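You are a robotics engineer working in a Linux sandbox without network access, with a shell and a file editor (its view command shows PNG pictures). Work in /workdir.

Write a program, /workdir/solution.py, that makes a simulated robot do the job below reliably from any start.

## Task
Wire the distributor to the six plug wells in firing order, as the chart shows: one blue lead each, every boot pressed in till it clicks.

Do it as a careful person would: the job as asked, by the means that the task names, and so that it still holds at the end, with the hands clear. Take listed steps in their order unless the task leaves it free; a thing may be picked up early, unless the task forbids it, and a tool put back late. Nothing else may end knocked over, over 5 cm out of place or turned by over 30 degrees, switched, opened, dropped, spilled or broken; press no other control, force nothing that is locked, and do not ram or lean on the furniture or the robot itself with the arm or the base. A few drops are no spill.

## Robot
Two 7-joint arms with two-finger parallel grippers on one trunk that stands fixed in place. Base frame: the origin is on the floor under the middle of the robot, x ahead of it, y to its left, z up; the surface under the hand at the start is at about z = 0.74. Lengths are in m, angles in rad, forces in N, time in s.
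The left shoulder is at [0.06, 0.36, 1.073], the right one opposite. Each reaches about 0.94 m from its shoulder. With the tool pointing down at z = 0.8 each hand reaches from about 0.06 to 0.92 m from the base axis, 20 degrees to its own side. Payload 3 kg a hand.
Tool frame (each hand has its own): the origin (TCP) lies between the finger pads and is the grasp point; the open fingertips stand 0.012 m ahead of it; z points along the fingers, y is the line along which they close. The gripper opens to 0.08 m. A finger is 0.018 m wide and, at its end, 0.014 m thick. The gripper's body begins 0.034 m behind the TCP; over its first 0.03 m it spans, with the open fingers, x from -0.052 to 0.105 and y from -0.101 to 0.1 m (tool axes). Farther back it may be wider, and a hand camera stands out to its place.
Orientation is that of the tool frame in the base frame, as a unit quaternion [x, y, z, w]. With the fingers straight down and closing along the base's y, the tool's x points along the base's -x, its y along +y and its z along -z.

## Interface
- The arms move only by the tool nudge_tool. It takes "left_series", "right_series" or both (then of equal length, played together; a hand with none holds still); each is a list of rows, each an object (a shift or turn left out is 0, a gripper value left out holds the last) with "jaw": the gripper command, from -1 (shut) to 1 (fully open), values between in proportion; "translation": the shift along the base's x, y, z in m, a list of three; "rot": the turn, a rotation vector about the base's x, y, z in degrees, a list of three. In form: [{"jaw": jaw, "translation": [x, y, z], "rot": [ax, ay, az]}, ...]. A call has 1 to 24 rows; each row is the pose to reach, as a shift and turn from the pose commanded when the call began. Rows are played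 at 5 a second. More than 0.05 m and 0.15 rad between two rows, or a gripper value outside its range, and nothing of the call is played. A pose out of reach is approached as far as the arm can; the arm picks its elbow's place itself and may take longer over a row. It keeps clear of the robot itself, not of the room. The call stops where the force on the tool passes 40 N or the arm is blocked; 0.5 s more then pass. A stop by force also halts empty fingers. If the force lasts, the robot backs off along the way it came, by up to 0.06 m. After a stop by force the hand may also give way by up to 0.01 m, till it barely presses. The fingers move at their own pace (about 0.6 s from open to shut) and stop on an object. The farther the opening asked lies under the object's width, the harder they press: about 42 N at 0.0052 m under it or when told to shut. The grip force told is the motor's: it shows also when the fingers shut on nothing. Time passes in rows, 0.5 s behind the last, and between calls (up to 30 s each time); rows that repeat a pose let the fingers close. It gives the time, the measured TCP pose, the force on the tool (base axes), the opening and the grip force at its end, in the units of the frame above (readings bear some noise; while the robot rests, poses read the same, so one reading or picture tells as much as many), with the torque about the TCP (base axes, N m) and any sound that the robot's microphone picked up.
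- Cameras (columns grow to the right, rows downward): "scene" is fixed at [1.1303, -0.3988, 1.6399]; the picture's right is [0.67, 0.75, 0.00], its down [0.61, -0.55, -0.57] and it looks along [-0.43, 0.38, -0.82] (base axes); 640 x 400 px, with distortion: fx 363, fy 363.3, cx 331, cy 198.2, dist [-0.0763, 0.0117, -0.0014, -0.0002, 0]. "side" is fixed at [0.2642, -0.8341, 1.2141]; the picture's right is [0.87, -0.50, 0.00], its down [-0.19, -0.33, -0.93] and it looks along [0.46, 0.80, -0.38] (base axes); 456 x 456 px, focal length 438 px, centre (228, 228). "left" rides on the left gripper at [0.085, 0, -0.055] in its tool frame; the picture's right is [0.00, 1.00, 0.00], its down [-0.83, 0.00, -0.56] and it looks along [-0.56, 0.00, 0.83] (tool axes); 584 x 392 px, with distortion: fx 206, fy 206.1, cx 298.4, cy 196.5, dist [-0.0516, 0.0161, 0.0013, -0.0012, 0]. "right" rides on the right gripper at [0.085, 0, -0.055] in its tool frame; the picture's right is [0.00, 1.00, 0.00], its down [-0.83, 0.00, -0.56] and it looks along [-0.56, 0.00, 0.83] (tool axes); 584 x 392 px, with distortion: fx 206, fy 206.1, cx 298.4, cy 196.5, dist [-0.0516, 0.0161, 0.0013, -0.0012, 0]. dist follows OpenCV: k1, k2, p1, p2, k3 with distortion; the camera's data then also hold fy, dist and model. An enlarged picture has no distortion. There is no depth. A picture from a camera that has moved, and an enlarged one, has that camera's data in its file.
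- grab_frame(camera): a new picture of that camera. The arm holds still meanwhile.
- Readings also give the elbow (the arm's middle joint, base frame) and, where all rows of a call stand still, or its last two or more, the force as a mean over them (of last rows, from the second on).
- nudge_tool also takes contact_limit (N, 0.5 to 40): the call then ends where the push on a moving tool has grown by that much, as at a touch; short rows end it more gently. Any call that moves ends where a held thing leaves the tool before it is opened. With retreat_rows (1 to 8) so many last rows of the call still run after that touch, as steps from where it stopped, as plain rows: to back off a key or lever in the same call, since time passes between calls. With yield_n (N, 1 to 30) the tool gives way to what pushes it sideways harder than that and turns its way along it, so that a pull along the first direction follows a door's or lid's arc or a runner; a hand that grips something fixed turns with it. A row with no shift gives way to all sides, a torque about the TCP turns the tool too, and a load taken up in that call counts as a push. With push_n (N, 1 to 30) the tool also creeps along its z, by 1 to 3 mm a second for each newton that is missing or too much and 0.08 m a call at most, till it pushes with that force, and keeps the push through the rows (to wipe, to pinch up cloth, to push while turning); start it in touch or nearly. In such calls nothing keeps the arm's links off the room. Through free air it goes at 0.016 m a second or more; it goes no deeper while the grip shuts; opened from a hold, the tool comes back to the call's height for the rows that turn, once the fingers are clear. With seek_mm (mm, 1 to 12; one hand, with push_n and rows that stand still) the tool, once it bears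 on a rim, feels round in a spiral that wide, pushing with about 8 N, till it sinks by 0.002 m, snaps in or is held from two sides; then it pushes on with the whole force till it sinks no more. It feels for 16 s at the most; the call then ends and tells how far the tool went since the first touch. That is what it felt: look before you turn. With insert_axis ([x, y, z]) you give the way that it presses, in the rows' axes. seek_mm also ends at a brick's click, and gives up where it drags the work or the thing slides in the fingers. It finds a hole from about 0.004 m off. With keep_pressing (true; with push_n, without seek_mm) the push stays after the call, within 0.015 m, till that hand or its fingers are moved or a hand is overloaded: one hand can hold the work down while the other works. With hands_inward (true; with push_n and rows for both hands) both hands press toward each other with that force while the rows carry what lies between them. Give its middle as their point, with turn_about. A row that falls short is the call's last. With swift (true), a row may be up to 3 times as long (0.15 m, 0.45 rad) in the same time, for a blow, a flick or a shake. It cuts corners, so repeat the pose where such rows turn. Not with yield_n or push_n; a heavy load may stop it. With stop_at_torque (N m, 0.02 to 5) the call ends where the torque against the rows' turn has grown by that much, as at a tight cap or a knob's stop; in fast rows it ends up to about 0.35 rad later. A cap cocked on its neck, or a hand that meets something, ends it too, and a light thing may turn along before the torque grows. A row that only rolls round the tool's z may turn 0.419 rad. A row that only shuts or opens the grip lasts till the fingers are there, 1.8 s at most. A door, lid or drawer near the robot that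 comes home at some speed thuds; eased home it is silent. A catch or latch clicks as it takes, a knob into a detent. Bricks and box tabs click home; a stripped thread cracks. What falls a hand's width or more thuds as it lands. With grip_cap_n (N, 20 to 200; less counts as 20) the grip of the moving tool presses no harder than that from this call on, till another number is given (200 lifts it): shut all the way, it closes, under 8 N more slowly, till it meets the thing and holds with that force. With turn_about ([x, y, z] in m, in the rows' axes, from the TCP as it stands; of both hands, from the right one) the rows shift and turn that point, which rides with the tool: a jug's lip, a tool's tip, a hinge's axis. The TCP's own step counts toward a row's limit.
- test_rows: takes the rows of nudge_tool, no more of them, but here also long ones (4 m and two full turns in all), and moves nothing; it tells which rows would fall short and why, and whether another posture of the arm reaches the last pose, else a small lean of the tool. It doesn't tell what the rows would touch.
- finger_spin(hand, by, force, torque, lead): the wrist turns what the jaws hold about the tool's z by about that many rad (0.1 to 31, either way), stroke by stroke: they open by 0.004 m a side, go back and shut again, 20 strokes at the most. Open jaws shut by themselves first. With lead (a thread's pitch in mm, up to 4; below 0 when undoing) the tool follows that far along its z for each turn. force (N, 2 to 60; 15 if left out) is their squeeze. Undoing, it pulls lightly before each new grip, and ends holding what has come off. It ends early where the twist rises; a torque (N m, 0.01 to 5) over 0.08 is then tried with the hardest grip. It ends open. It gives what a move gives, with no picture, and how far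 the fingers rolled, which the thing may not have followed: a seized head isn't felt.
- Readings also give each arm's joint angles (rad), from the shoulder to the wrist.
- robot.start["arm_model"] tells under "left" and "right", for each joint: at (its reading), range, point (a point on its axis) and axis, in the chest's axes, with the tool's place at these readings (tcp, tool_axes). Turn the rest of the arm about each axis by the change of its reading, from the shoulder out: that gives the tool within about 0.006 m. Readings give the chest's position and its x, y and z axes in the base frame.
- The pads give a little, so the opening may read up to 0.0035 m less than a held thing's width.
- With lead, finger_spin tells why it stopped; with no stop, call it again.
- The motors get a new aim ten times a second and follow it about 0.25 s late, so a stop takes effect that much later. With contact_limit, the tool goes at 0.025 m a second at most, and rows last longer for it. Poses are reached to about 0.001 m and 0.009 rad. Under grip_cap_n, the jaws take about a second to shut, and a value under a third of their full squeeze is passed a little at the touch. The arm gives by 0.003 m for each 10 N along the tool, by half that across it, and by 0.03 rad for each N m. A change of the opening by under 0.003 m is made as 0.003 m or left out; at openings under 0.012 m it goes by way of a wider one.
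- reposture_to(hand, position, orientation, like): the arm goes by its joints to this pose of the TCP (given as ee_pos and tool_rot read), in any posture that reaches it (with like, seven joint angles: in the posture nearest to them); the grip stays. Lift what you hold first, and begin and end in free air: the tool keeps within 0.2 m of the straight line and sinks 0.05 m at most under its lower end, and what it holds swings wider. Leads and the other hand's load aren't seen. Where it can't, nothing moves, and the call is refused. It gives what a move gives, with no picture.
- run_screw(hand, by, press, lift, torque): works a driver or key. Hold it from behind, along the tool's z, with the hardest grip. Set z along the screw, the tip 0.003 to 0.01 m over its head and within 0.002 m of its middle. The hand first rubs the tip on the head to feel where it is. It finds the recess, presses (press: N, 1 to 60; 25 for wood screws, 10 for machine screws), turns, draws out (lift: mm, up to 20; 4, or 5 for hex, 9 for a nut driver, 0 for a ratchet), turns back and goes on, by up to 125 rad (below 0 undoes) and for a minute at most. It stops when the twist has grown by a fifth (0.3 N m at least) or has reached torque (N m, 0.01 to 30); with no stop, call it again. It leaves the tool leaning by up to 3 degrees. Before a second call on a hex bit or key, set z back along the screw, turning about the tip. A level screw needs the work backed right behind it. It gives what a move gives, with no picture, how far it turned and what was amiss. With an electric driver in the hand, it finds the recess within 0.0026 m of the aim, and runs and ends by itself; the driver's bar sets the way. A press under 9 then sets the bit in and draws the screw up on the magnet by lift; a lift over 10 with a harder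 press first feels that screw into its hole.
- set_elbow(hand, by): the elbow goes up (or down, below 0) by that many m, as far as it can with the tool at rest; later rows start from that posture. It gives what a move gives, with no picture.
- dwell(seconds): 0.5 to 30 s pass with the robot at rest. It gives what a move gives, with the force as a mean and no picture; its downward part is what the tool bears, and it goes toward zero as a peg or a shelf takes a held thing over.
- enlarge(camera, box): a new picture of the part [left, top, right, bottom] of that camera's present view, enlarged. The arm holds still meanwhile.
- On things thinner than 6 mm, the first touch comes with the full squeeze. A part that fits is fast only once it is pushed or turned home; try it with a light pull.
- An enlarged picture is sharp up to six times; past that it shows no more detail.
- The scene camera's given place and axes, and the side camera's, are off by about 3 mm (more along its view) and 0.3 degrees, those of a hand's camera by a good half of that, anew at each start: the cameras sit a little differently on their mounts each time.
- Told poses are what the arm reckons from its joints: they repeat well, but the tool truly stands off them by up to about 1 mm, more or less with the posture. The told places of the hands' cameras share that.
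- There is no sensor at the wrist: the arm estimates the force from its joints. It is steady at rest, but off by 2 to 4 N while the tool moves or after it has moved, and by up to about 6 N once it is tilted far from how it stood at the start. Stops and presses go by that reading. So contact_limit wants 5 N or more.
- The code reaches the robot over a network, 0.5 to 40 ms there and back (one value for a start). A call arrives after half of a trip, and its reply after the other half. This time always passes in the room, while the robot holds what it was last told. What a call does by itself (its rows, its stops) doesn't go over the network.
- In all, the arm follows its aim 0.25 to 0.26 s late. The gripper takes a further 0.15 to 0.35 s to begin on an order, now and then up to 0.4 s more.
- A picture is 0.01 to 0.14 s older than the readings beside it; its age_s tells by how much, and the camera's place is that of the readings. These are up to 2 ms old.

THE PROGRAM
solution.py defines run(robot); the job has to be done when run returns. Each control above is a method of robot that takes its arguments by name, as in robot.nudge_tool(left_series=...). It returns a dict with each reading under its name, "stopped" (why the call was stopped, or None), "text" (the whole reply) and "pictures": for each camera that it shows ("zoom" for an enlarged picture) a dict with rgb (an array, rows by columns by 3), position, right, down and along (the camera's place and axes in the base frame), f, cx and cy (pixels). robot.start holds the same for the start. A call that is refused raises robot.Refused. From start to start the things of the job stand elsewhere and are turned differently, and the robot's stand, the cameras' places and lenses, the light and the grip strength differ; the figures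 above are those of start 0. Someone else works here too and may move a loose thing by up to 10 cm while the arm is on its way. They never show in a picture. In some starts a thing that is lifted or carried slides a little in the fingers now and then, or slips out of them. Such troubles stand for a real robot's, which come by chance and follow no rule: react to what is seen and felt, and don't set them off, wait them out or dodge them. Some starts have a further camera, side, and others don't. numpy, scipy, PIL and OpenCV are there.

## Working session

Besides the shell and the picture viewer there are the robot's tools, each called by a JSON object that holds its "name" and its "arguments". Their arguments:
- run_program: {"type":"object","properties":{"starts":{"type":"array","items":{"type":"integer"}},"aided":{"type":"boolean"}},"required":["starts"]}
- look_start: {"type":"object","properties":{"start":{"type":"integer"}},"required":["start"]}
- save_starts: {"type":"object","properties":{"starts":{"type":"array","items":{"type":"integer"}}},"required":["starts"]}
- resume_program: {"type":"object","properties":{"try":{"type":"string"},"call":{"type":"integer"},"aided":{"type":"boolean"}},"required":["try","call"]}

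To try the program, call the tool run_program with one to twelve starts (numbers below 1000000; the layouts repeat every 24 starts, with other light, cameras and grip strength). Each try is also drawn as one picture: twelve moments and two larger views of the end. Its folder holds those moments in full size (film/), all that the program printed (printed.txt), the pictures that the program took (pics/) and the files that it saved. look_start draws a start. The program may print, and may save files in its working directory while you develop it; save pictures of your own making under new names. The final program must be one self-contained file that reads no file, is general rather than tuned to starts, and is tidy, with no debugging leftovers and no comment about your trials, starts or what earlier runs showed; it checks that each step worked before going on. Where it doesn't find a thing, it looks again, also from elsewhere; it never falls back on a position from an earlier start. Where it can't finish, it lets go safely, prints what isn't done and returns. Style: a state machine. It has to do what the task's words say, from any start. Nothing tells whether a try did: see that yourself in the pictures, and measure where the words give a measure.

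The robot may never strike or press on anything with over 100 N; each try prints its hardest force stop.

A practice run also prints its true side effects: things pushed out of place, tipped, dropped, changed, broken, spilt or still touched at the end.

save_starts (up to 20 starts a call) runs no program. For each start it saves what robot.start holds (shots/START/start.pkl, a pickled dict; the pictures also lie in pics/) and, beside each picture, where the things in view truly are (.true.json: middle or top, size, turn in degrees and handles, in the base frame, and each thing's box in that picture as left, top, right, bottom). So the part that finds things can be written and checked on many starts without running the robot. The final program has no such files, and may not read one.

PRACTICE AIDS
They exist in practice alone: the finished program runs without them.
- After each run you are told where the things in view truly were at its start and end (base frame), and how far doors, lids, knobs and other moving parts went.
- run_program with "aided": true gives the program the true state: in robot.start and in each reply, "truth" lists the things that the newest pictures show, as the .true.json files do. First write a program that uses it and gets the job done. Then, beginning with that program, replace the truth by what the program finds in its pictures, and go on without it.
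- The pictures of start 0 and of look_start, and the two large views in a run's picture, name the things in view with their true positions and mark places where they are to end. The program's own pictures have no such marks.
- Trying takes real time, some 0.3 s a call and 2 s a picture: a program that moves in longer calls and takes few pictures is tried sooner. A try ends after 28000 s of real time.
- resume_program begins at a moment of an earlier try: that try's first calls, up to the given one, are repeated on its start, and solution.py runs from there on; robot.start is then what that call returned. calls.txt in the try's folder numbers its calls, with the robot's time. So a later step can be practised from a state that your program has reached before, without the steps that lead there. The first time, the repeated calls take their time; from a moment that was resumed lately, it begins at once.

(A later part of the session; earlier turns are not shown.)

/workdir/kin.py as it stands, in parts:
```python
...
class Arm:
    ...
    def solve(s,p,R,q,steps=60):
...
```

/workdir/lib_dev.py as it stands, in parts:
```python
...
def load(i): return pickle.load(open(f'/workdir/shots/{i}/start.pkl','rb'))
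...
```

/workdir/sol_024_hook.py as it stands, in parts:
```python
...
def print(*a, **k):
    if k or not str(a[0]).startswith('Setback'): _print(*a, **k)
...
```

View /workdir/runs/026_start89/film/10_443s.png

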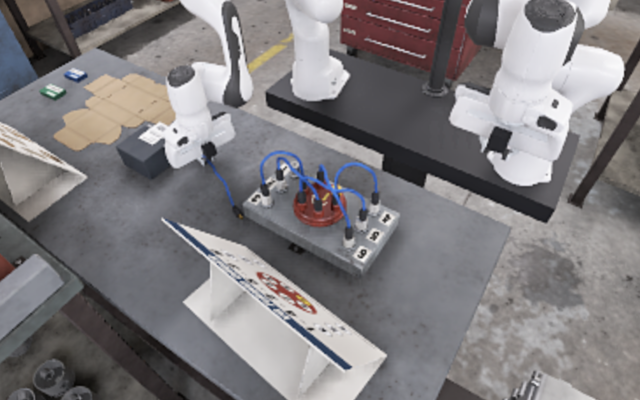

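```bash
cd /workdir && python3 -c "
from PIL import Image, ImageDraw
import glob
for run,out in (('026','v/clut026.png'),('025','v/clut025.png')):
    fs=sorted(glob.glob(f'runs/{run}_start*/pics/000_scene.png'))
    W=Image.new('RGB',(640*3,400*4))
    for i,f in enumerate(fs):
        im=Image.open(f).convert('RGB').resize((640,400)); ImageDraw.Draw(im).text((4,4),f.split('/')[1],fill='yellow'); W.paste(im,(640*(i%3),400*(i//3)))
    W.resize((1600,1333)).save(out)
"; sed -n 225,270p runs/026_start89/calls.txt | tr '\n' ';'
```

```text
225 354.8 s test_rows;226 356.9 s nudge_tool;227 357.0 s enlarge;228 358.6 s nudge_tool;229 362.3 s nudge_tool;230 363.7 s nudge_tool;231 365.4 s nudge_tool;232 370.1 s nudge_tool;233 371.2 s nudge_tool;234 371.3 s enlarge;235 372.8 s nudge_tool;236 372.9 s enlarge;237 373.2 s test_rows;238 377.5 s nudge_tool;239 377.5 s enlarge;240 379.5 s nudge_tool;241 382.1 s nudge_tool;242 383.5 s dwell;243 384.6 s nudge_tool;244 386.3 s nudge_tool;245 390.4 s nudge_tool;246 391.6 s nudge_tool;247 391.6 s enlarge;248 393.2 s nudge_tool;249 393.2 s enlarge;250 393.4 s test_rows;251 397.5 s nudge_tool;252 397.6 s enlarge;253 399.6 s nudge_tool;254 401.7 s nudge_tool;255 403.0 s dwell;256 404.2 s nudge_tool;257 405.9 s nudge_tool;258 410.0 s nudge_tool;259 411.2 s nudge_tool;260 411.2 s enlarge;261 412.9 s nudge_tool;262 412.9 s enlarge;263 413.4 s test_rows;264 417.1 s nudge_tool;265 420.0 s nudge_tool;266 421.3 s dwell;267 423.1 s nudge_tool;268 424.8 s nudge_tool;269 428.3 s nudge_tool;270 429.4 s nudge_tool;
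```

View /workdir/v/clut026.png

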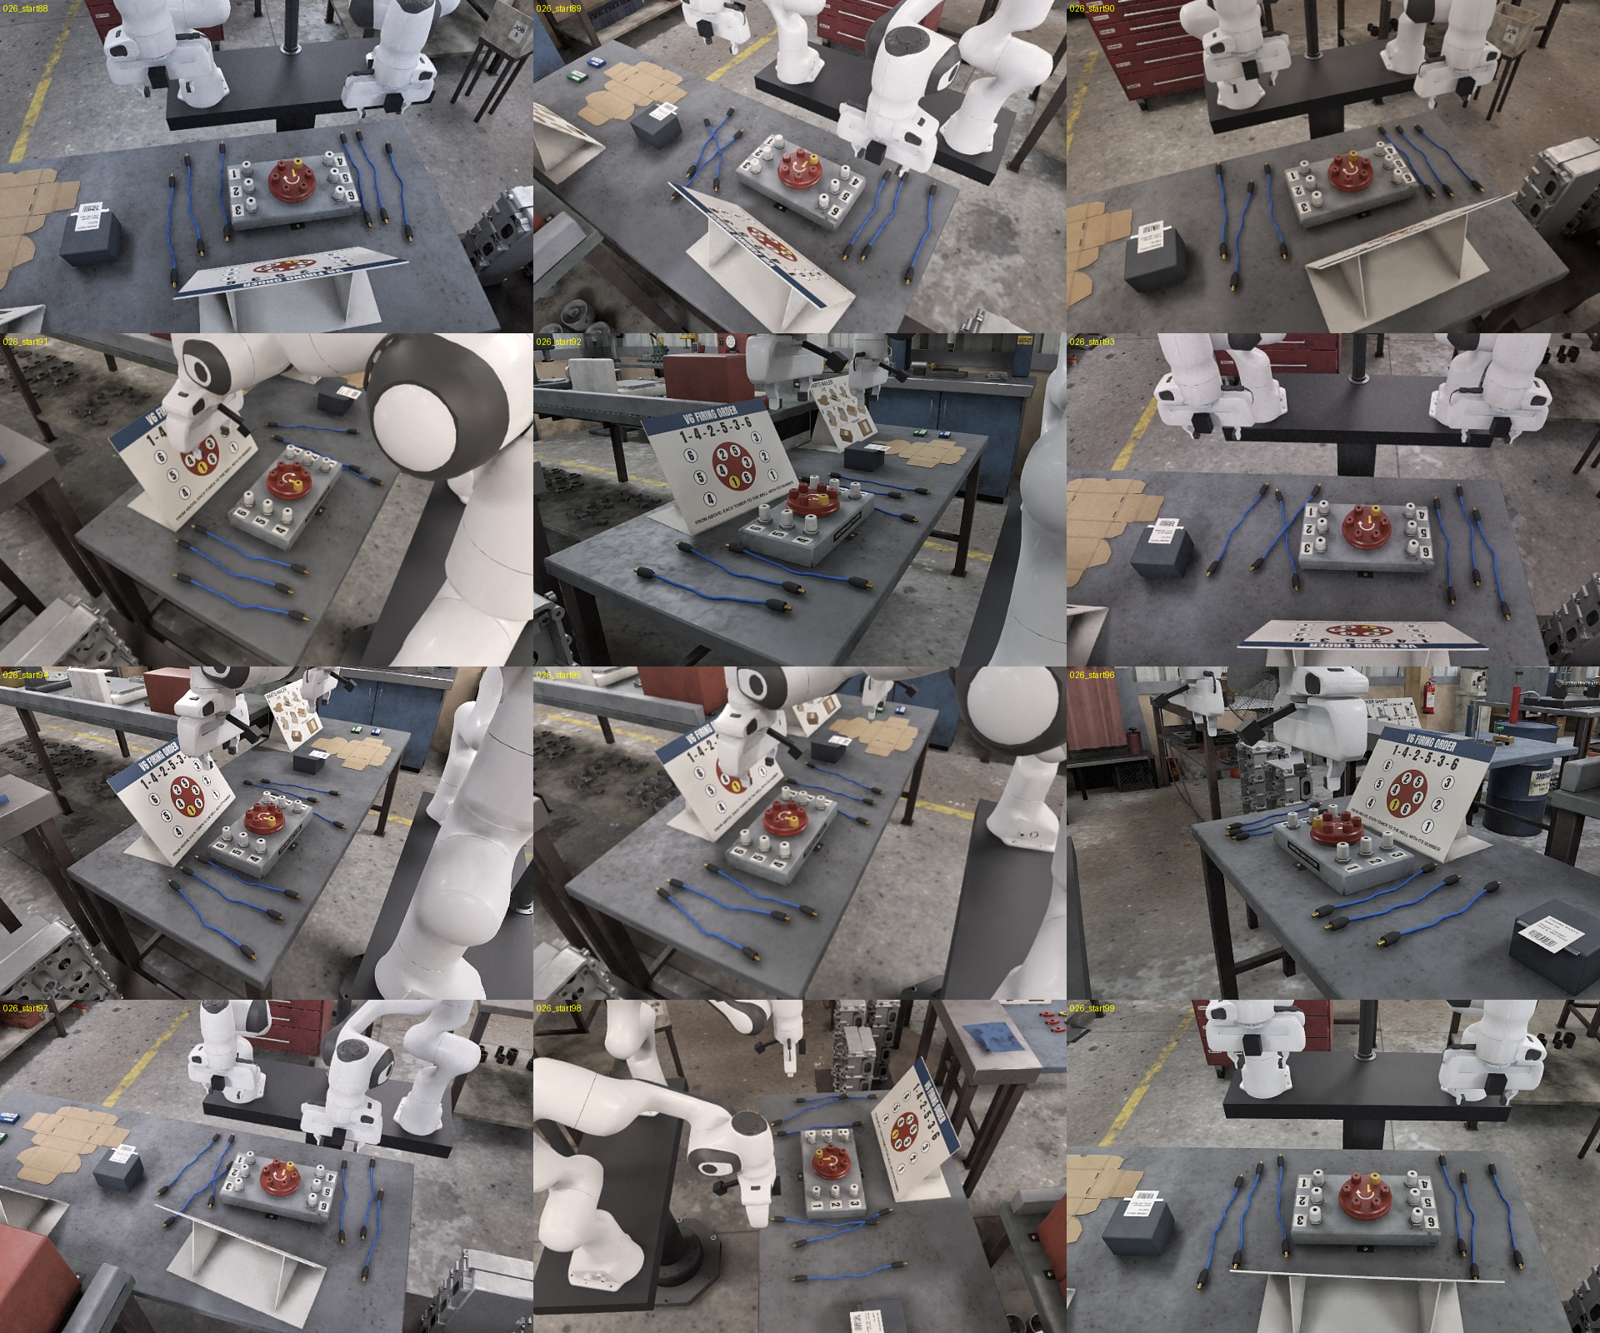

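```bash
cd /workdir && python3 -c "
from PIL import Image, ImageDraw
import json
ns=[271,273,277,285,287,291,299,301,311]
W=Image.new('RGB',(520*3,400*3))
for i,n in enumerate(ns):
    f=f'runs/026_start89/pics/{n:03d}_zoom'
    im=Image.open(f+'.png').convert('RGB'); im.thumbnail((520,400)); j=json.load(open(f+'.json'))
    print(n,{k:j[k] for k in j if k in ('position','along')})
    ImageDraw.Draw(im).text((4,4),str(n),fill='yellow'); W.paste(im,(520*(i%3),400*(i//3)))
W.save('v/t89.png')
"
```

```text
271 {'position': [0.3328, -0.3494, 1.1199], 'along': [0.4922, 0.0016, -0.8705]}
273 {'position': [0.373, -0.2286, 1.0898], 'along': [0.4903, 0.0014, -0.8716]}
277 {'position': [0.5079, -0.4677, 0.8915], 'along': [-0.0632, -0.1275, -0.9899]}
285 {'position': [0.3322, -0.349, 1.1199], 'along': [0.4925, 0.0011, -0.8704]}
287 {'position': [0.3737, -0.2289, 1.0897], 'along': [0.485, -0.0022, -0.8746]}
291 {'position': [0.5069, -0.4676, 0.8926], 'along': [-0.0573, -0.1227, -0.9908]}
299 {'position': [0.3327, -0.349, 1.1205], 'along': [0.4882, -0.0017, -0.8727]}
301 {'position': [0.3727, -0.2296, 1.0897], 'along': [0.489, 0.0106, -0.8723]}
311 {'position': [0.3326, -0.3494, 1.12], 'along': [0.4863, 0.0024, -0.8738]}
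```

View /workdir/v/t89.png

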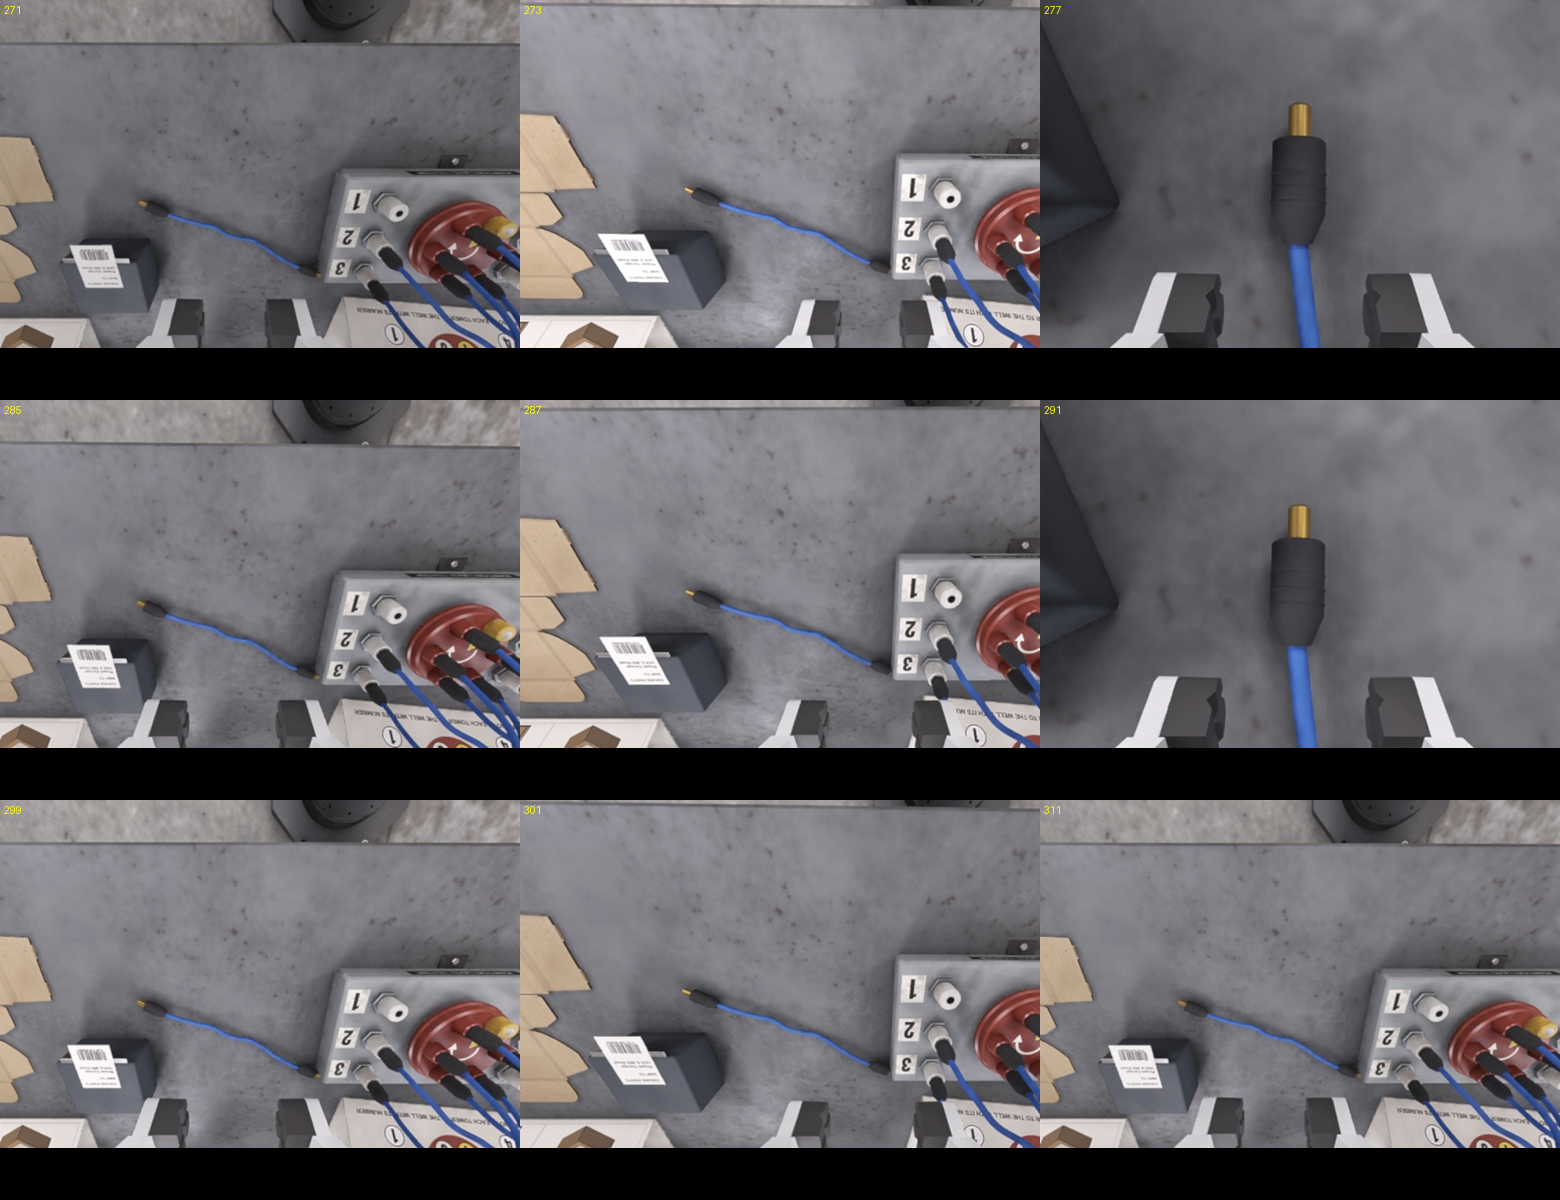

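```bash
cd /workdir && cat lg.sh; cat rep3.sh; cat build.sh; cat src/z_debug.py; for r in 023 024 025; do for d in runs/${r}_start*; do grep -H -n -i "stopped in\|blocked" $d/printed.txt | cut -c1-210; done; done
```

```text
#!/bin/bash
# compact log
grep -v -e '   look' runs/$1/log.txt | sed -E 's/stopped in row [0-9]+ \([a-z]+ hand\): //g; s/; the commanded pose is now the measured one//g; s/\| it sank.*//; s/it sank and bears again, or is held from two sides/SANK/; s/the (left|right) tool went since the first touch/went/; s/array//g; s/nudge_tool //' | cut -c1-${2:-230}
#!/bin/bash
./rep2.sh $(ls runs | grep ^$1_) | grep -v -e FORCED -e '== inspect' | awk '{printf "%s%s", ($0~/^####/?"\n":" | "), $0}' | sed 's/ call [0-9]* t [0-9]*//g'; echo
#!/bin/bash
cd /workdir
if [ "$1" = final ]; then cat src/[a-y]_*.py > solution.py; else cat src/*_*.py > solution.py; [ -n "$1" ] && echo "$1" >> solution.py; fi
python -c "import ast;ast.parse(open('solution.py').read())"; wc -l solution.py


# ---- development only
import pickle as _pk, time as _tm, functools as _ft
np.set_printoptions(precision=4, suppress=True, linewidth=200)
_LOG = open('log.txt', 'w')
_N = [0]
def _log(*a):
    print(*a, file=_LOG); _LOG.flush()
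class _Spy:
    def __init__(s, r): s._r = r; s.start = r.start; s.Refused = r.Refused; s.t = 0
    def __getattr__(s, name):
        f = getattr(s._r, name)
        def g(**kw):
            _N[0] += 1
            o = f(**kw)
            if 'time_s' in o: s.t = o['time_s']
            ex = [l for l in o['text'].split('\n') if l and not l.startswith(('left_', 'right_', 'chest', 'time', 'left joints', 'right joints', 'stops so', 'every row is in'))]
            if name == 'reposture_to' or name in ('nudge_tool', 'test_rows', 'dwell') and (ex or o['stopped']):
                _log('   !', _N[0], name, [k[0] for k in kw if k.endswith('series')], o['stopped'], ' | '.join(ex)[:400])
            return o
        return g
def _wrap(cls, name, after):
    f = getattr(cls, name) if isinstance(cls, type) else cls[name]
    @_ft.wraps(f)
    def g(*a, **k):
        r = f(*a, **k); after(r, *a, **k); return r
    setattr(cls, name, g) if isinstance(cls, type) else cls.__setitem__(name, g)
def _bs(b): return f'{b.centre} {b.axis.round(2)} {b.score:.2f}'
def _after_look(v, rig, hand, pts):
    if v is not None:
        _pk.dump(dict(picture=v.picture, mount=rig.mounts[hand], gains=rig.gains[hand], hand=hand, poses={h: (rig.pose(h).position, rig.pose(h).axes) for h in HANDS}, pts=pts), open(f'view{_N[0]:03d}.pkl', 'wb'))
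    _log('   look', _N[0], hand, 'none' if v is None else '')
_wrap(Rig, 'look', _after_look)
_wrap(Rig, 'grip', lambda r, rig, h, w: _log('   grip', _N[0], h, w, '->', rig.opening(h), rig.readings[h + '_finger_force'], 'F', rig.readings[h + '_contact_force']))
_wrap(globals(), 'find_boots', lambda r, *a, **k: [_log('   boot', _bs(b)) for b in r])
_JOB = [None]
def _after_press(r, rig, h):
    j = _JOB[0]; b = j.held(h); S = j.tester.sockets(); s = S[distance(S, b.at(TIP)).argmin()]
    hh = rig.pose(h).axes @ np.cross(Y, j.grips[h].axis)
    _log('   pressed', _N[0], r, 'bearing %.0f' % np.degrees(np.arctan2(hh[1], hh[0])), 'tip-socket', b.at(TIP) - s, 'F', rig.readings[h + '_contact_force'], 'q', rig.readings[h + '_joint angles'])
_wrap(Rig, 'press_home', _after_press)

def _after_held(r, views, pose, boot):
    t = r.to_tool(pose); _log('   held', len(views), 'gain %.2f' % (agreement(views, r, 0.0012) - agreement(views, boot, 0.0012)), _bs(t), 'lean %.1f' % np.degrees(np.arctan2(t.axis[2], t.axis[0])), 'tip moved', (r.at(TIP) - boot.at(TIP)) @ pose.axes)
_wrap(globals(), 'fit_held_boot', _after_held)
_wrap(globals(), 'fit_slid_boot', _after_held)
_print = print
def print(*a, **k):
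    if k or not str(a[0]).startswith('Setback'): _print(*a, **k)
_wrap(globals(), 'fit_lying_boot', lambda r, v, b: _log('   lying', _bs(r), 'moved', r.centre - b.centre))
_STATES = ('find_tester', 'find_lead', 'tow', 'pick', 'present', 'catch', 'plug_tower', 'plug_well', 'unplug', 'put_down', 'recover', 'inspect', 'give_up')
_SEQ = []; _SPY = [None]
class _Stop(BaseException): pass
def _state(name):
    f = getattr(Job, name)
    @_ft.wraps(f)
    def g(job):
        _log(f'== {name} lead {job.number} call {_N[0]} t {_SPY[0].t:.0f}'); _SEQ.append(name)
        if job.tester: _pk.dump({k: v for k, v in vars(job).items() if k not in ('rig', 'tester', 'grips', 'plan', 'find_tester')} | dict(tester=(job.tester.foot, job.tester.yaw, job.tester.first_tower), grips={h: (b.centre, b.axis) for h, b in job.grips.items()}, mounts=job.rig.mounts, state=name), open(f'state{_N[0]:03d}.pkl', 'wb'))
        if len(_SEQ) > MAX_STATES: raise _Stop()
        if name in ('pick', 'tow'): _log('   plan', job.plan[0], _bs(job.plan[1]), 'tcp', job.plan[2].position, 'z', job.plan[2].axes[:, 2].round(2), 'x', job.plan[2].axes[:, 0].round(2), job.plan[-1])
        HOOK(job, name)
        try: r = f(job)
        except (Setback, _SPY[0].Refused) as e:
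            _log('   SETBACK', _N[0], e, {h: (job.rig.pose(h).position, job.rig.opening(h), job.rig.readings[h + '_contact_force']) for h in HANDS}); raise
        if name == 'find_tester' and job.tester: _log('   tester', job.tester.foot, '%.2f %.2f' % (job.tester.yaw, job.tester.first_tower), job.rig.mounts, 'chart', len(job.chart) and job.chart[[0, -24], :2].ravel())
        return r
    setattr(Job, name, g)
for _s in _STATES: _state(_s)
MAX_STATES = 150
def HOOK(job, name): pass
RESUME = None
def run(robot):
    spy = _SPY[0] = _Spy(robot); t0 = _tm.time()
    if RESUME:
        d = _pk.load(open('/workdir/runs/%s/state%03d.pkl' % RESUME, 'rb')); now = robot.start; _N[0] = RESUME[1]
        spy.start = _pk.load(open('/workdir/runs/%s/start.pkl' % RESUME[0], 'rb'))
    _pk.dump(spy.start, open('start.pkl', 'wb'))
    job = _JOB[0] = Job(spy)
    if RESUME:
        job.rig.mounts = d.pop('mounts'); job.tester = Tester(*d.pop('tester')); job.grips = {h: Boot(*b) for h, b in d.pop('grips').items()}
        name = d.pop('state'); vars(job).update(d); job.rig.rest(0.5); job.find_tester = getattr(job, name)
    try: job.run()
    except _Stop: pass
    finally: print('plugged', len(job.plugged), 'states', len(_SEQ), 'real', round(_tm.time() - t0))
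```

```bash
cd /workdir && cat ed.py; cat t31.py | head -60; cat hook2.txt; ls shots | tr '\n' ' '; cat runs/026_start89/pics/271_zoom.json
```

```text
def sub(p, *pairs):
    s=open(p).read()
    for a,b in pairs:
        assert s.count(a)==1,(p,a,s.count(a))
        s=s.replace(a,b)
    open(p,'w').write(s)
from dev import *
class J(Job):
    def __init__(s): s.chart=[]; s.plugged=set()
for order in (LEAD_ORDER,FIRING_ORDER):
  j=J(); j.tester=T=Tester([0.6,0,0.74],0,150); print(order)
  for n in order:
    j.number=n
    for end,leans in (('tower',(43,47,53)),('well',(30,42,47))):
        out=[]
        for lean in leans:
            g=grip_at(lean); S=j.seats(end,g); pref=-X if end=='tower' else SIDE[j.hand_for(end)]*Y
            sw=[]
            for s in S[:2]:
                h=s.axes@np.cross(Y,g.axis); sw.append((round(np.degrees(np.arctan2(np.cross(pref,h)[2],pref@h))),round(1000*room_at_socket(s,j.arch_balls()))))
            out.append(f'{lean}:{sw}')
        print(' ',n,j.hand_for(end),end,*out); j.plugged.add((end,n))
RESUME=('020_start52',330); MAX_STATES=1
_mv = Rig.move
def _move(rig, paths, step=0.044, **k):
    if step == 0.015:
        (h,), = [paths]; pose = paths[h][-1]; print(list(rig.gains))
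        for b in (0.03, 0.015, 0.0):
            _mv(rig, {h: [pose.backed(b)]}, step); rig.rest(1.0)
            rig.look(h, around(pose.position, 0.05))
            for c in ('scene', 'side'):
                if c in rig.gains:
                    px = rig.first_views[c].project(around(pose.position + [0, 0.04, 0.05], 0.07))
                    lo, hi = px.min(0), px.max(0)
                    try: cv2.imwrite(f'x_{c}_{b}.png', rig.robot.enlarge(camera=c, box=[int(max(v, 0)) for v in (*lo, *hi)])['pictures']['zoom']['rgb'][..., ::-1])
                    except Exception as e: print(e)
        return
    _mv(rig, paths, step, **k)
Rig.move = _move
0 1 10 11 12 13 14 15 16 17 18 19 2 20 21 22 23 3 4 5 6 7 8 9 {"position": [0.3328, -0.3494, 1.1199], "right": [0.0021, 1.0, 0.0031], "down": [0.8705, -0.0033, 0.4922], "along": [0.4922, 0.0016, -0.8705], "f": 276.8, "cx": 265.4, "cy": 260.2, "age_s": 0.045}
```

```bash
cd /workdir && for r in 019 020 021 022 023 024 025; do for d in runs/${r}_start*; do [ -f $d/log.txt ] && grep -H "SETBACK" $d/log.txt | grep -i "stopped in\|blocked" | sed -E 's/stopped in row [0-9]+ //; s/; the commanded pose[^{]*//; s/array//g; s/runs.//; s/.log.txt: +SETBACK//' | cut -c1-260; done; done; cat dev.py
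```

```text
019_start40 127 (left hand): the force on the tool changed by as much as was asked{'left': (([0.4068, 0.1904, 0.7748]), 0.0178, [2.0, -0.2, 1.5]), 'right': (([ 0.4097, -0.4486,  1.0587]), 0.0497, [0.2, -1.6, 1.7])}
019_start40 150 (left hand): the force on the tool changed by as much as was asked{'left': (([0.4069, 0.1907, 0.7746]), 0.0178, [0.5, 0.7, 0.2]), 'right': (([ 0.41  , -0.4488,  1.0586]), 0.0497, [0.1, -1.6, 0.6])}
019_start40 243 (left hand): the force on the tool changed by as much as was asked{'left': (([0.4081, 0.1914, 0.7771]), 0.0175, [0.3, 1.1, 2.3]), 'right': (([ 0.4095, -0.449 ,  1.0585]), 0.0497, [0.3, -1.6, 1.4])}
019_start40 266 (left hand): the force on the tool changed by as much as was asked{'left': (([0.4067, 0.1907, 0.7766]), 0.0175, [1.1, 0.0, 1.7]), 'right': (([ 0.4103, -0.4492,  1.0589]), 0.0497, [0.2, -1.1, 0.9])}
019_start40 289 (left hand): the force on the tool changed by as much as was asked{'left': (([0.4069, 0.1904, 0.7763]), 0.0178, [0.8, 0.4, 2.9]), 'right': (([ 0.4098, -0.4491,  1.0598]), 0.0497, [0.8, -2.2, 1.2])}
019_start40 296 (left hand): the force on the tool changed by as much as was asked{'left': (([0.4072, 0.1903, 0.7762]), 0.0175, [0.3, -0.3, 1.8]), 'right': (([ 0.3081, -0.2926,  1.1008]), 0.0497, [0.4, -2.0, 0.2])}
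019_start40 296 (left hand): the force on the tool changed by as much as was asked{'left': (([0.4072, 0.1903, 0.7762]), 0.0175, [0.3, -0.3, 1.8]), 'right': (([ 0.3081, -0.2926,  1.1008]), 0.0497, [0.4, -2.0, 0.2])}
019_start58 114 (right hand): the held thing left the tool{'left': (([0.5112, 0.3099, 1.0578]), 0.0255, [-0.2, 1.0, 0.8]), 'right': (([ 0.5399, -0.3726,  0.862 ]), 0.0, [-1.4, -2.4, -0.1])}
019_start65 125 (left hand): the held thing left the tool{'left': (([ 0.4208, -0.0113,  1.0724]), 0.0, [0.0, 0.5, -1.6]), 'right': (([ 0.5019, -0.1833,  1.0817]), 0.0176, [-0.4, -0.6, -0.9])}
020_start49 412 (right hand): the force on the tool passed its limit at 40 N (the readings are from after the stop){'left': (([0.4118, 0.2614, 1.056 ]), 0.0248, [0.9, 0.2, 3.3]), 'right': (([0.3927, 0.148 , 1.0599]), 0.018, [0.3, -0.7, -1.0])}
020_start55 259 (left hand): the held thing left the tool{'left': (([0.4997, 0.0962, 1.1489]), 0.0, [1.0, 0.0, 0.8]), 'right': (([ 0.5093, -0.4509,  1.0586]), 0.0251, [-0.1, 1.1, -1.0])}
020_start55 341 (right hand): the force on the tool passed its limit at 40 N (the readings are from after the stop){'left': (([0.5992, 0.0795, 0.9692]), 0.0177, [0.2, 0.6, 1.1]), 'right': (([ 0.6108, -0.0733,  0.886 ]), 0.0177, [-8.3, -4.5, 5.7])}
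020_start55 376 (right hand): the force on the tool passed its limit at 40 N (the readings are from after the stop){'left': (([0.5999, 0.0798, 0.9693]), 0.0177, [1.0, -0.5, 1.7]), 'right': (([ 0.6127, -0.0725,  0.8911]), 0.0177, [-5.7, -3.3, 5.4])}
020_start55 388 (right hand): the force on the tool passed its limit at 41 N (the readings are from after the stop){'left': (([0.5996, 0.0795, 0.9691]), 0.0177, [0.3, -1.9, -0.3]), 'right': (([ 0.6112, -0.0742,  0.8876]), 0.0177, [-7.7, -4.2, 4.0])}
020_start55 422 (right hand): the force on the tool passed its limit at 40 N (the readings are from after the stop){'left': (([0.5998, 0.0794, 0.9697]), 0.0177, [-0.8, -1.0, 1.0]), 'right': (([ 0.6104, -0.0719,  0.8905]), 0.0177, [-7.4, -4.6, 3.2])}
020_start55 434 (right hand): the force on the tool passed its limit at 43 N (the readings are from after the stop){'left': (([0.6003, 0.0796, 0.9691]), 0.0177, [0.5, -0.4, 1.1]), 'right': (([ 0.609 , -0.0734,  0.8884]), 0.0177, [-9.3, -5.3, 7.0])}
020_start55 469 (right hand): the force on the tool passed its limit at 40 N (the readings are from after the stop){'left': (([0.5997, 0.0798, 0.9696]), 0.0177, [1.6, -0.9, 1.6]), 'right': (([ 0.6118, -0.0735,  0.8918]), 0.0174, [-6.7, -4.4, 5.3])}
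020_start55 481 (right hand): the force on the tool passed its limit at 40 N (the readings are from after the stop){'left': (([0.5995, 0.0793, 0.9695]), 0.0177, [-0.8, -0.9, 1.3]), 'right': (([ 0.6095, -0.074 ,  0.8883]), 0.0174, [-9.0, -4.1, 3.9])}
020_start55 515 (right hand): the force on the tool passed its limit at 40 N (the readings are from after the stop){'left': (([0.5996, 0.0795, 0.9695]), 0.0177, [0.4, -0.6, 0.9]), 'right': (([ 0.6106, -0.0734,  0.8926]), 0.0174, [-7.6, -2.9, 4.4])}
020_start55 527 (right hand): the force on the tool passed its limit at 42 N (the readings are from after the stop){'left': (([0.6001, 0.0796, 0.9687]), 0.0177, [-0.8, -1.4, 1.3]), 'right': (([ 0.6099, -0.0731,  0.8888]), 0.0177, [-4.0, -2.4, 4.1])}
020_start55 575 (right hand): the force on the tool passed its limit at 40 N (the readings are from after the stop){'left': (([0.5987, 0.0797, 0.9699]), 0.0174, [1.6, 0.3, 2.5]), 'right': (([ 0.6081, -0.0754,  0.8848]), 0.0174, [-8.5, -4.0, 3.3])}
020_start55 609 (right hand): the force on the tool passed its limit at 41 N (the readings are from after the stop){'left': (([0.5998, 0.0804, 0.9697]), 0.0174, [0.9, -0.6, 1.6]), 'right': (([ 0.6118, -0.0734,  0.8924]), 0.0177, [-7.8, -2.0, 3.6])}
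020_start64 147 (right hand): the force on the tool changed by as much as was asked{'left': (([0.4106, 0.2098, 1.0582]), 0.0246, [-0.3, 0.3, 1.2]), 'right': (([ 0.3682, -0.3079,  0.7914]), 0.0359, [2.2, -1.5, 0.1])}
023_start49 440 (left hand): the force on the tool changed by as much as was asked{'left': (([0.3888, 0.0067, 0.7587]), 0.018, [1.1, 0.8, 3.3]), 'right': (([ 0.409 , -0.4007,  1.0584]), 0.025, [-0.8, 1.1, -1.7])}
023_start66 408 (left hand): the force on the tool changed by as much as was asked{'left': (([0.4803, 0.156 , 0.7654]), 0.018, [0.6, 0.5, 0.0]), 'right': (([ 0.5111, -0.4493,  1.0589]), 0.0246, [-1.0, 0.1, -0.6])}
023_start66 421 (left hand): the force on the tool changed by as much as was asked{'left': (([0.4802, 0.1246, 0.7596]), 0.018, [2.6, -2.0, -0.4]), 'right': (([ 0.5108, -0.4493,  1.059 ]), 0.0246, [-0.8, 0.7, -0.4])}
023_start66 434 (left hand): the force on the tool changed by as much as was asked{'left': (([0.4805, 0.0951, 0.7583]), 0.018, [0.4, -0.9, 0.7]), 'right': (([ 0.51  , -0.4494,  1.0591]), 0.0246, [-0.4, 0.7, -0.2])}
023_start67 326 (right hand): the force on the tool changed by as much as was asked{'left': (([0.4105, 0.3109, 1.0575]), 0.025, [-1.5, -0.8, -0.1]), 'right': (([ 0.3817, -0.0966,  0.7706]), 0.0178, [-0.5, -1.6, 5.1])}
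023_start68 28 (right hand): the held thing left the tool{'left': (([0.4555, 0.36  , 1.058 ]), 0.0801, [-0.4, 0.4, -1.0]), 'right': (([ 0.465 , -0.2612,  1.0249]), 0.0, [-1.0, -1.0, -0.2])}
023_start68 43 (right hand): the held thing left the tool{'left': (([0.4555, 0.36  , 1.0581]), 0.0801, [-0.3, 1.0, -1.1]), 'right': (([ 0.3826, -0.2546,  0.8331]), 0.0, [1.8, -0.4, -0.3])}
023_start68 332 (left hand): the force on the tool passed its limit at 60 N (the readings are from after the stop){'left': (([0.4996, 0.1247, 0.8338]), 0.0054, [-3.5, -4.7, -1.4]), 'right': (([ 0.4613, -0.3005,  1.059 ]), 0.0248, [1.0, -0.5, 0.5])}
023_start70 318 (right hand): the force on the tool changed by as much as was asked{'left': (([0.4586, 0.4099, 1.0583]), 0.0255, [0.7, -0.6, -0.2]), 'right': (([ 0.4344, -0.1094,  0.7709]), 0.0176, [1.4, -1.8, 1.1])}
023_start70 331 (right hand): the force on the tool changed by as much as was asked{'left': (([0.4583, 0.4098, 1.0575]), 0.0255, [0.3, -0.3, 0.7]), 'right': (([ 0.4325, -0.0767,  0.7627]), 0.0277, [0.5, -1.6, 1.6])}
023_start70 344 (right hand): the force on the tool changed by as much as was asked{'left': (([0.4584, 0.4104, 1.0577]), 0.0255, [-0.5, -0.6, 0.2]), 'right': (([0.4346, 0.0027, 0.7589]), 0.0177, [0.1, -0.2, 1.0])}
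023_start70 357 (right hand): the force on the tool changed by as much as was asked{'left': (([0.4591, 0.4101, 1.0572]), 0.0255, [0.8, 1.0, 0.4]), 'right': (([ 0.4347, -0.1105,  0.7717]), 0.0177, [0.8, -0.4, -0.3])}
023_start70 467 (right hand): the held thing left the tool{'left': (([0.5909, 0.2487, 1.0027]), 0.0175, [-0.2, -0.9, 0.1]), 'right': (([0.4757, 0.0559, 0.9418]), 0.0, [1.0, 1.2, -2.9])}
024_start67 26 (right hand): the force on the tool changed by as much as was asked{'left': (([0.4078, 0.3092, 1.0576]), 0.08, [-2.9, -0.1, 0.9]), 'right': (([ 0.5046, -0.4146,  0.7711]), 0.0363, [1.6, 1.0, -2.0])}
024_start67 57 (right hand): the force on the tool changed by as much as was asked{'left': (([0.4078, 0.3091, 1.0576]), 0.08, [-1.6, -2.1, 1.1]), 'right': (([ 0.4987, -0.4166,  0.7645]), 0.036, [2.5, 0.5, -1.5])}
024_start71 301 (left hand): the held thing left the tool{'left': (([0.5217, 0.2992, 0.7842]), 0.0249, [1.1, 0.1, 0.7]), 'right': (([ 0.5599, -0.3506,  1.0583]), 0.0253, [-1.1, -0.1, 0.0])}
024_start74 115 (left hand): the held thing left the tool{'left': (([0.5656, 0.132 , 0.8403]), 0.0, [1.7, 1.4, 1.2]), 'right': (([ 0.6109, -0.4006,  1.0592]), 0.025, [0.3, -0.6, 1.3])}
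024_start74 253 (left hand): the force on the tool changed by as much as was asked{'left': (([0.564 , 0.1447, 0.7731]), 0.0359, [1.0, 0.1, 4.7]), 'right': (([ 0.6102, -0.4012,  1.0586]), 0.0247, [0.3, -2.3, 1.0])}
025_start78 197 (left hand): the force on the tool changed by as much as was asked{'left': (([0.5657, 0.2519, 0.7757]), 0.0358, [-1.2, -1.5, 1.9]), 'right': (([ 0.6083, -0.2485,  1.058 ]), 0.025, [0.3, -1.0, -0.4])}
025_start79 71 (left hand): the held thing left the tool{'left': (([0.4383, 0.1426, 1.0032]), 0.0, [-1.2, 0.6, -0.9]), 'right': (([ 0.5097, -0.4491,  1.0583]), 0.0248, [0.6, 0.0, 0.5])}
025_start81 211 (right hand): the held thing left the tool{'left': (([0.4789, 0.1376, 1.0942]), 0.0176, [0.2, 0.6, -0.7]), 'right': (([ 0.4146, -0.0437,  1.0636]), 0.0, [-2.4, 2.1, -2.9])}
import glob,pickle,os,sys,time
exec(''.join(open(f).read() for f in sorted(glob.glob('/workdir/src/[a-y]_*.py'))))
from lib_dev import truth,pk,sheet
np.set_printoptions(precision=4,suppress=True,linewidth=170)
def survey(run):
    d=pk(run,'data'); pics=d['start']['pictures']; gains={k:white_gains(p) for k,p in pics.items()}
    foot=cap_candidates([View(p,gains=gains[k]) for k,p in pics.items()])[0]
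    T=match_tester(View(d['cal'][0][1],gains=gains['left']),foot)
    S=[(h,View(p,gains=gains[h])) for h,p in d['cal']]; S=[(h,v,hole_pixels(v,T)) for h,v in S]
    T,m=calibrate(T,S)
    return d,T,m,gains
def draw_boot(im,v,b,col=(0,255,0)):
    p=v.project(np.array([b.at(TIP),b.at(FACE),b.at(TAIL)])).astype(int)
    cv2.line(im,tuple(map(int,p[0])),tuple(map(int,p[2])),col,1); cv2.circle(im,tuple(map(int,p[1])),2,col,-1)
def vw(run,n):
    d=pk(run,f'view{n:03d}'); v=View(d['picture'],d['mount'],d['gains']); v.poses={h:Pose(*p) for h,p in d['poses'].items()}; v.hand=d['hand']; v.pts=d['pts']; return v
def bs(b): return f'{b.centre} {b.axis.round(2)} {b.score:.2f}'
def draw_outline(v,b):
    im=v.picture['rgb'].copy(); centres=b.centre[None]; axes=b.axis[None]
    for colour, rows in BOOT_OUTLINE.items():
        station, offset, toward, away, out_across, out_along, weight = rows.T
        spine = centres[:, None] + station[:, None] * axes[:, None]
        sight = unit(spine - v.position); across = unit(np.cross(axes[:, None], sight)); along = np.cross(sight, across)
        facing = -np.sum(axes[:, None] * sight, -1)
        edge = spine + offset[:, None] * across + np.where(facing > 0, toward * facing, -away * facing)[..., None] * along
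        for p in v.project(edge[0]): cv2.circle(im,(int(p[0]*16),int(p[1]*16)),24,(0,255,0),-1,cv2.LINE_AA,4)
    return im
```

```bash
cd /workdir && cat > t32.py <<'E'
import json, numpy as np, cv2, glob
from PIL import Image
def load(f):
    j=json.load(open(f+'.json')); return {k:np.array(v) for k,v in j.items()}
def ray(j,u,v):
    d=j['right']*(u-j['cx'])/j['f']+j['down']*(v-j['cy'])/j['f']+j['along']; return d/np.linalg.norm(d)
for n in (271,273):
    f=f'runs/026_start89/pics/{n}_zoom'; im=Image.open(f+'.png'); print(im.size)
W=Image.new('RGB',(1600,800))
for i,n in enumerate((271,273)):
    im=Image.open(f'runs/026_start89/pics/{n}_zoom.png').crop((50,220,250,420)).resize((800,800),Image.BICUBIC); W.paste(im,(800*i,0))
W.save('v/pr.png')
E
python3 t32.py
```

```text
(584, 391)
(584, 391)
```

View /workdir/v/pr.png

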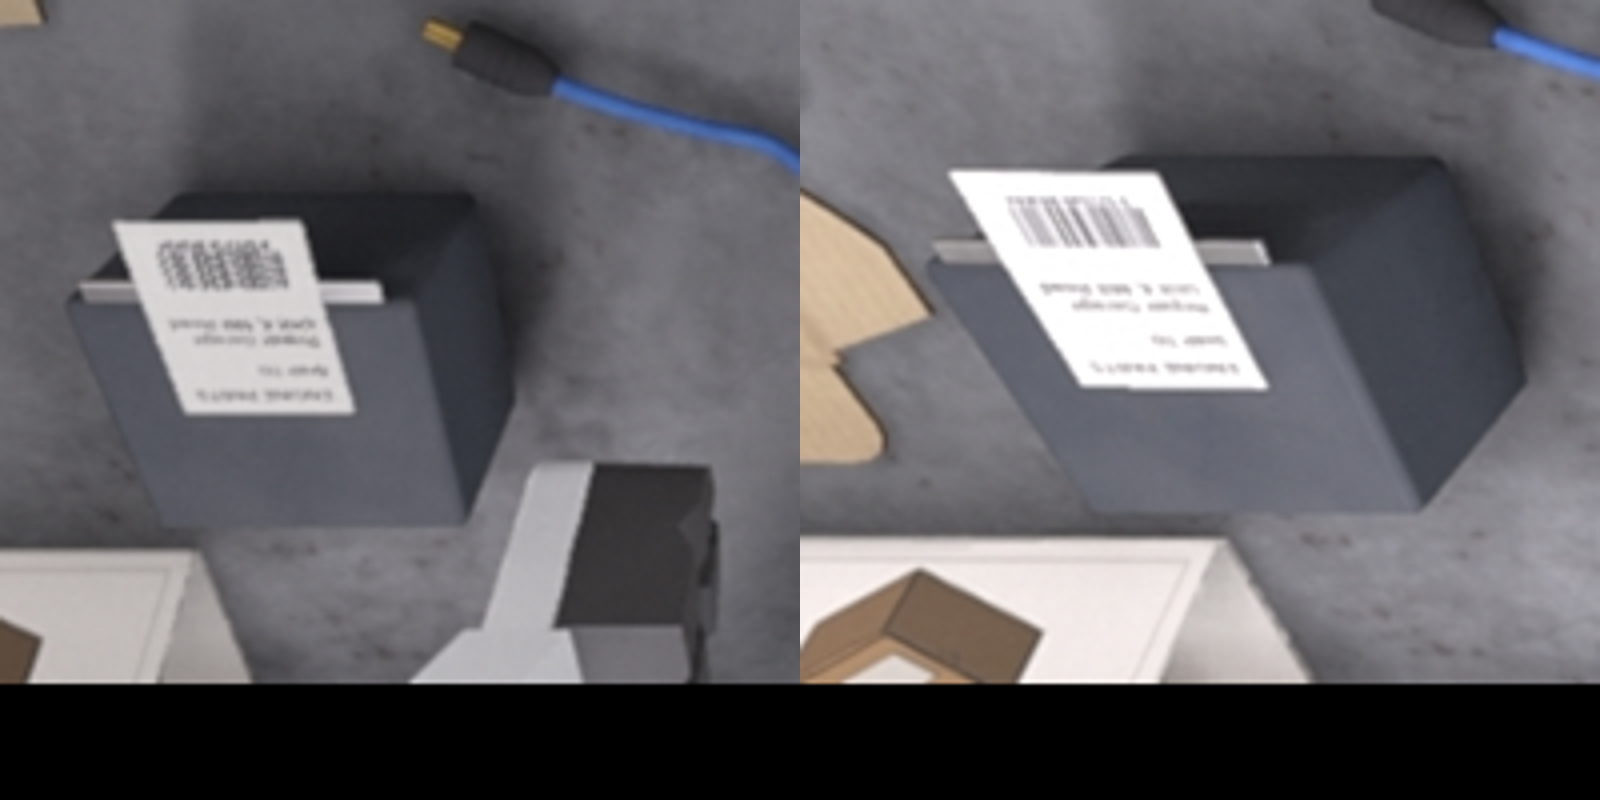

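```bash
cd /workdir && cat > t32.py <<'E'
import json, numpy as np
def load(n):
    j=json.load(open(f'runs/026_start89/pics/{n}_zoom.json')); return {k:np.array(v) for k,v in j.items()}
def ray(j,u,v):
    d=j['right']*(u-j['cx'])/j['f']+j['down']*(v-j['cy'])/j['f']+j['along']; return d/np.linalg.norm(d)
A,B=load(271),load(273)
P={'bot near in':((470,195),(640,158)),'top near in':((412,300),(510,265)),'top far in':((465,525),(620,512)),'top far out':((165,525),(290,512)),'top near out':((68,300),(128,262)),'bot far in':((515,400),(725,380)),'label near out':((113,222),(150,172)),'label near in':((303,222),(358,175)),'label far in':((355,413),(468,388))}
for k,(a,b) in P.items():
    M=np.zeros((3,3)); r=np.zeros(3)
    for j,p in ((A,a),(B,b)):
        d=ray(j,50+p[0]/4,220+p[1]/4); Q=np.eye(3)-np.outer(d,d); M+=Q; r+=Q@j['position']
    print(k,np.linalg.solve(M,r).round(3))
E
python3 t32.py; grep -h "tester" runs/025_start*/log.txt | grep -v == | cut -c1-60; cat lib_dev.py | head -30; grep -n "look\|==" runs/025_start76/log.txt | head -30
```

```text
bot near in [ 0.561 -0.505  0.742]
top near in [ 0.562 -0.504  0.811]
top far in [ 0.667 -0.503  0.815]
top far out [ 0.662 -0.615  0.82 ]
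top near out [ 0.559 -0.619  0.815]
bot far in [ 0.664 -0.502  0.746]
label near out [ 0.526 -0.591  0.817]
label near in [ 0.526 -0.53   0.817]
label far in [ 0.607 -0.531  0.818]
   tester [0.6304 0.0279 0.7402] 0.03 150.03 {'left': array(
   tester [ 0.6299 -0.0711  0.7401] -0.08 149.90 {'left': ar
   tester [0.729  0.0803 0.7401] -0.06 149.90 {'left': array
   tester [ 0.63   -0.1195  0.7402] -0.11 149.80 {'left': ar
   tester [0.6291 0.0299 0.7404] -0.11 149.88 {'left': array
   tester [ 0.5301 -0.0208  0.74  ] -0.03 149.92 {'left': ar
   tester [ 0.6298 -0.0196  0.7402] 0.11 150.11 {'left': arr
   tester [0.5294 0.03   0.7402] -0.07 149.93 {'left': array
   tester [ 0.6304 -0.0718  0.7416] -0.15 149.86 {'left': ar
   tester [0.6794 0.0293 0.7411] -0.15 149.82 {'left': array
   tester [ 0.5316 -0.0691  0.7407] 0.19 150.20 {'left': arr
   tester [ 0.5793 -0.0204  0.7409] -0.12 149.81 {'left': ar
import numpy as np, cv2, pickle, json, glob
def load(i): return pickle.load(open(f'/workdir/shots/{i}/start.pkl','rb'))
def truth(i):
    out={}
    for f in glob.glob(f'/workdir/shots/{i}/pics/*.true.json'):
        d=json.load(open(f))
        for t in (d if isinstance(d,list) else d.get('things',d)):
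            out[(t['name'],tuple(t['centre']))]=t
    return list(out.values())
def proj(c,P):
    P=np.asarray(P,float)-c['position']
    x=P@c['right'];y=P@c['down'];z=P@c['along']
    x=x/z;y=y/z
    if 'dist' in c:
        k1,k2,p1,p2,k3=c['dist'];r=x*x+y*y;g=1+k1*r+k2*r*r+k3*r**3
        x,y=x*g+2*p1*x*y+p2*(r+2*x*x),y*g+p1*(r+2*y*y)+2*p2*x*y
    return np.stack([c['f']*x+c['cx'],c.get('fy',c['f'])*y+c['cy']],-1)
def ortho(c,z,x0=0.45,x1=1.0,y0=-0.5,y1=0.5,res=0.001):
    xs=np.arange(x1,x0,-res);ys=np.arange(y1,y0,-res)
    X,Y=np.meshgrid(xs,ys,indexing='ij')
    uv=proj(c,np.stack([X,Y,np.full_like(X,z)],-1)).astype(np.float32)
    return cv2.remap(c['rgb'],uv[...,0],uv[...,1],cv2.INTER_CUBIC)
def pk(run,name): return pickle.load(open(f'/workdir/runs/{run}/{name}.pkl','rb'))
def sheet(ims,out,cols=3,w=584,h=392):
    T=[]
    for im in ims:
        k=min(w/im.shape[1],h/im.shape[0]); im=cv2.resize(im,None,fx=k,fy=k,interpolation=cv2.INTER_CUBIC if k>1 else cv2.INTER_AREA)
        t=np.zeros((h,w,3),np.uint8); t[:min(h,im.shape[0]),:min(w,im.shape[1])]=im[:h,:w]; T.append(t)
    while len(T)%cols: T.append(np.zeros((h,w,3),np.uint8))
    cv2.imwrite(out,cv2.cvtColor(np.vstack([np.hstack(T[i:i+cols]) for i in range(0,len(T),cols)]),cv2.COLOR_RGB2BGR))
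1:== find_tester lead None call 0 t 0
2:   look 3 left 
3:   look 5 left 
4:   look 7 left 
5:   look 9 left 
6:   look 12 right 
7:   look 14 right 
8:   look 16 right 
10:== find_lead lead 2 call 17 t 26
11:   look 19 right 
12:   look 21 right 
16:== pick lead 2 call 22 t 29
18:   look 24 right 
21:== present lead 2 call 28 t 42
22:== catch lead 2 call 29 t 46
23:   look 32 left 
24:   look 34 left 
26:   look 36 left 
28:== plug_tower lead 2 call 38 t 60
29:   look 40 left 
30:   look 41 right 
32:   look 42 left 
33:   look 43 right 
35:   look 46 left 
41:== plug_well lead 2 call 51 t 78
42:   look 52 right 
45:   look 55 right 
51:== find_lead lead 5 call 60 t 93
52:   look 62 left 
53:   look 64 left 
```

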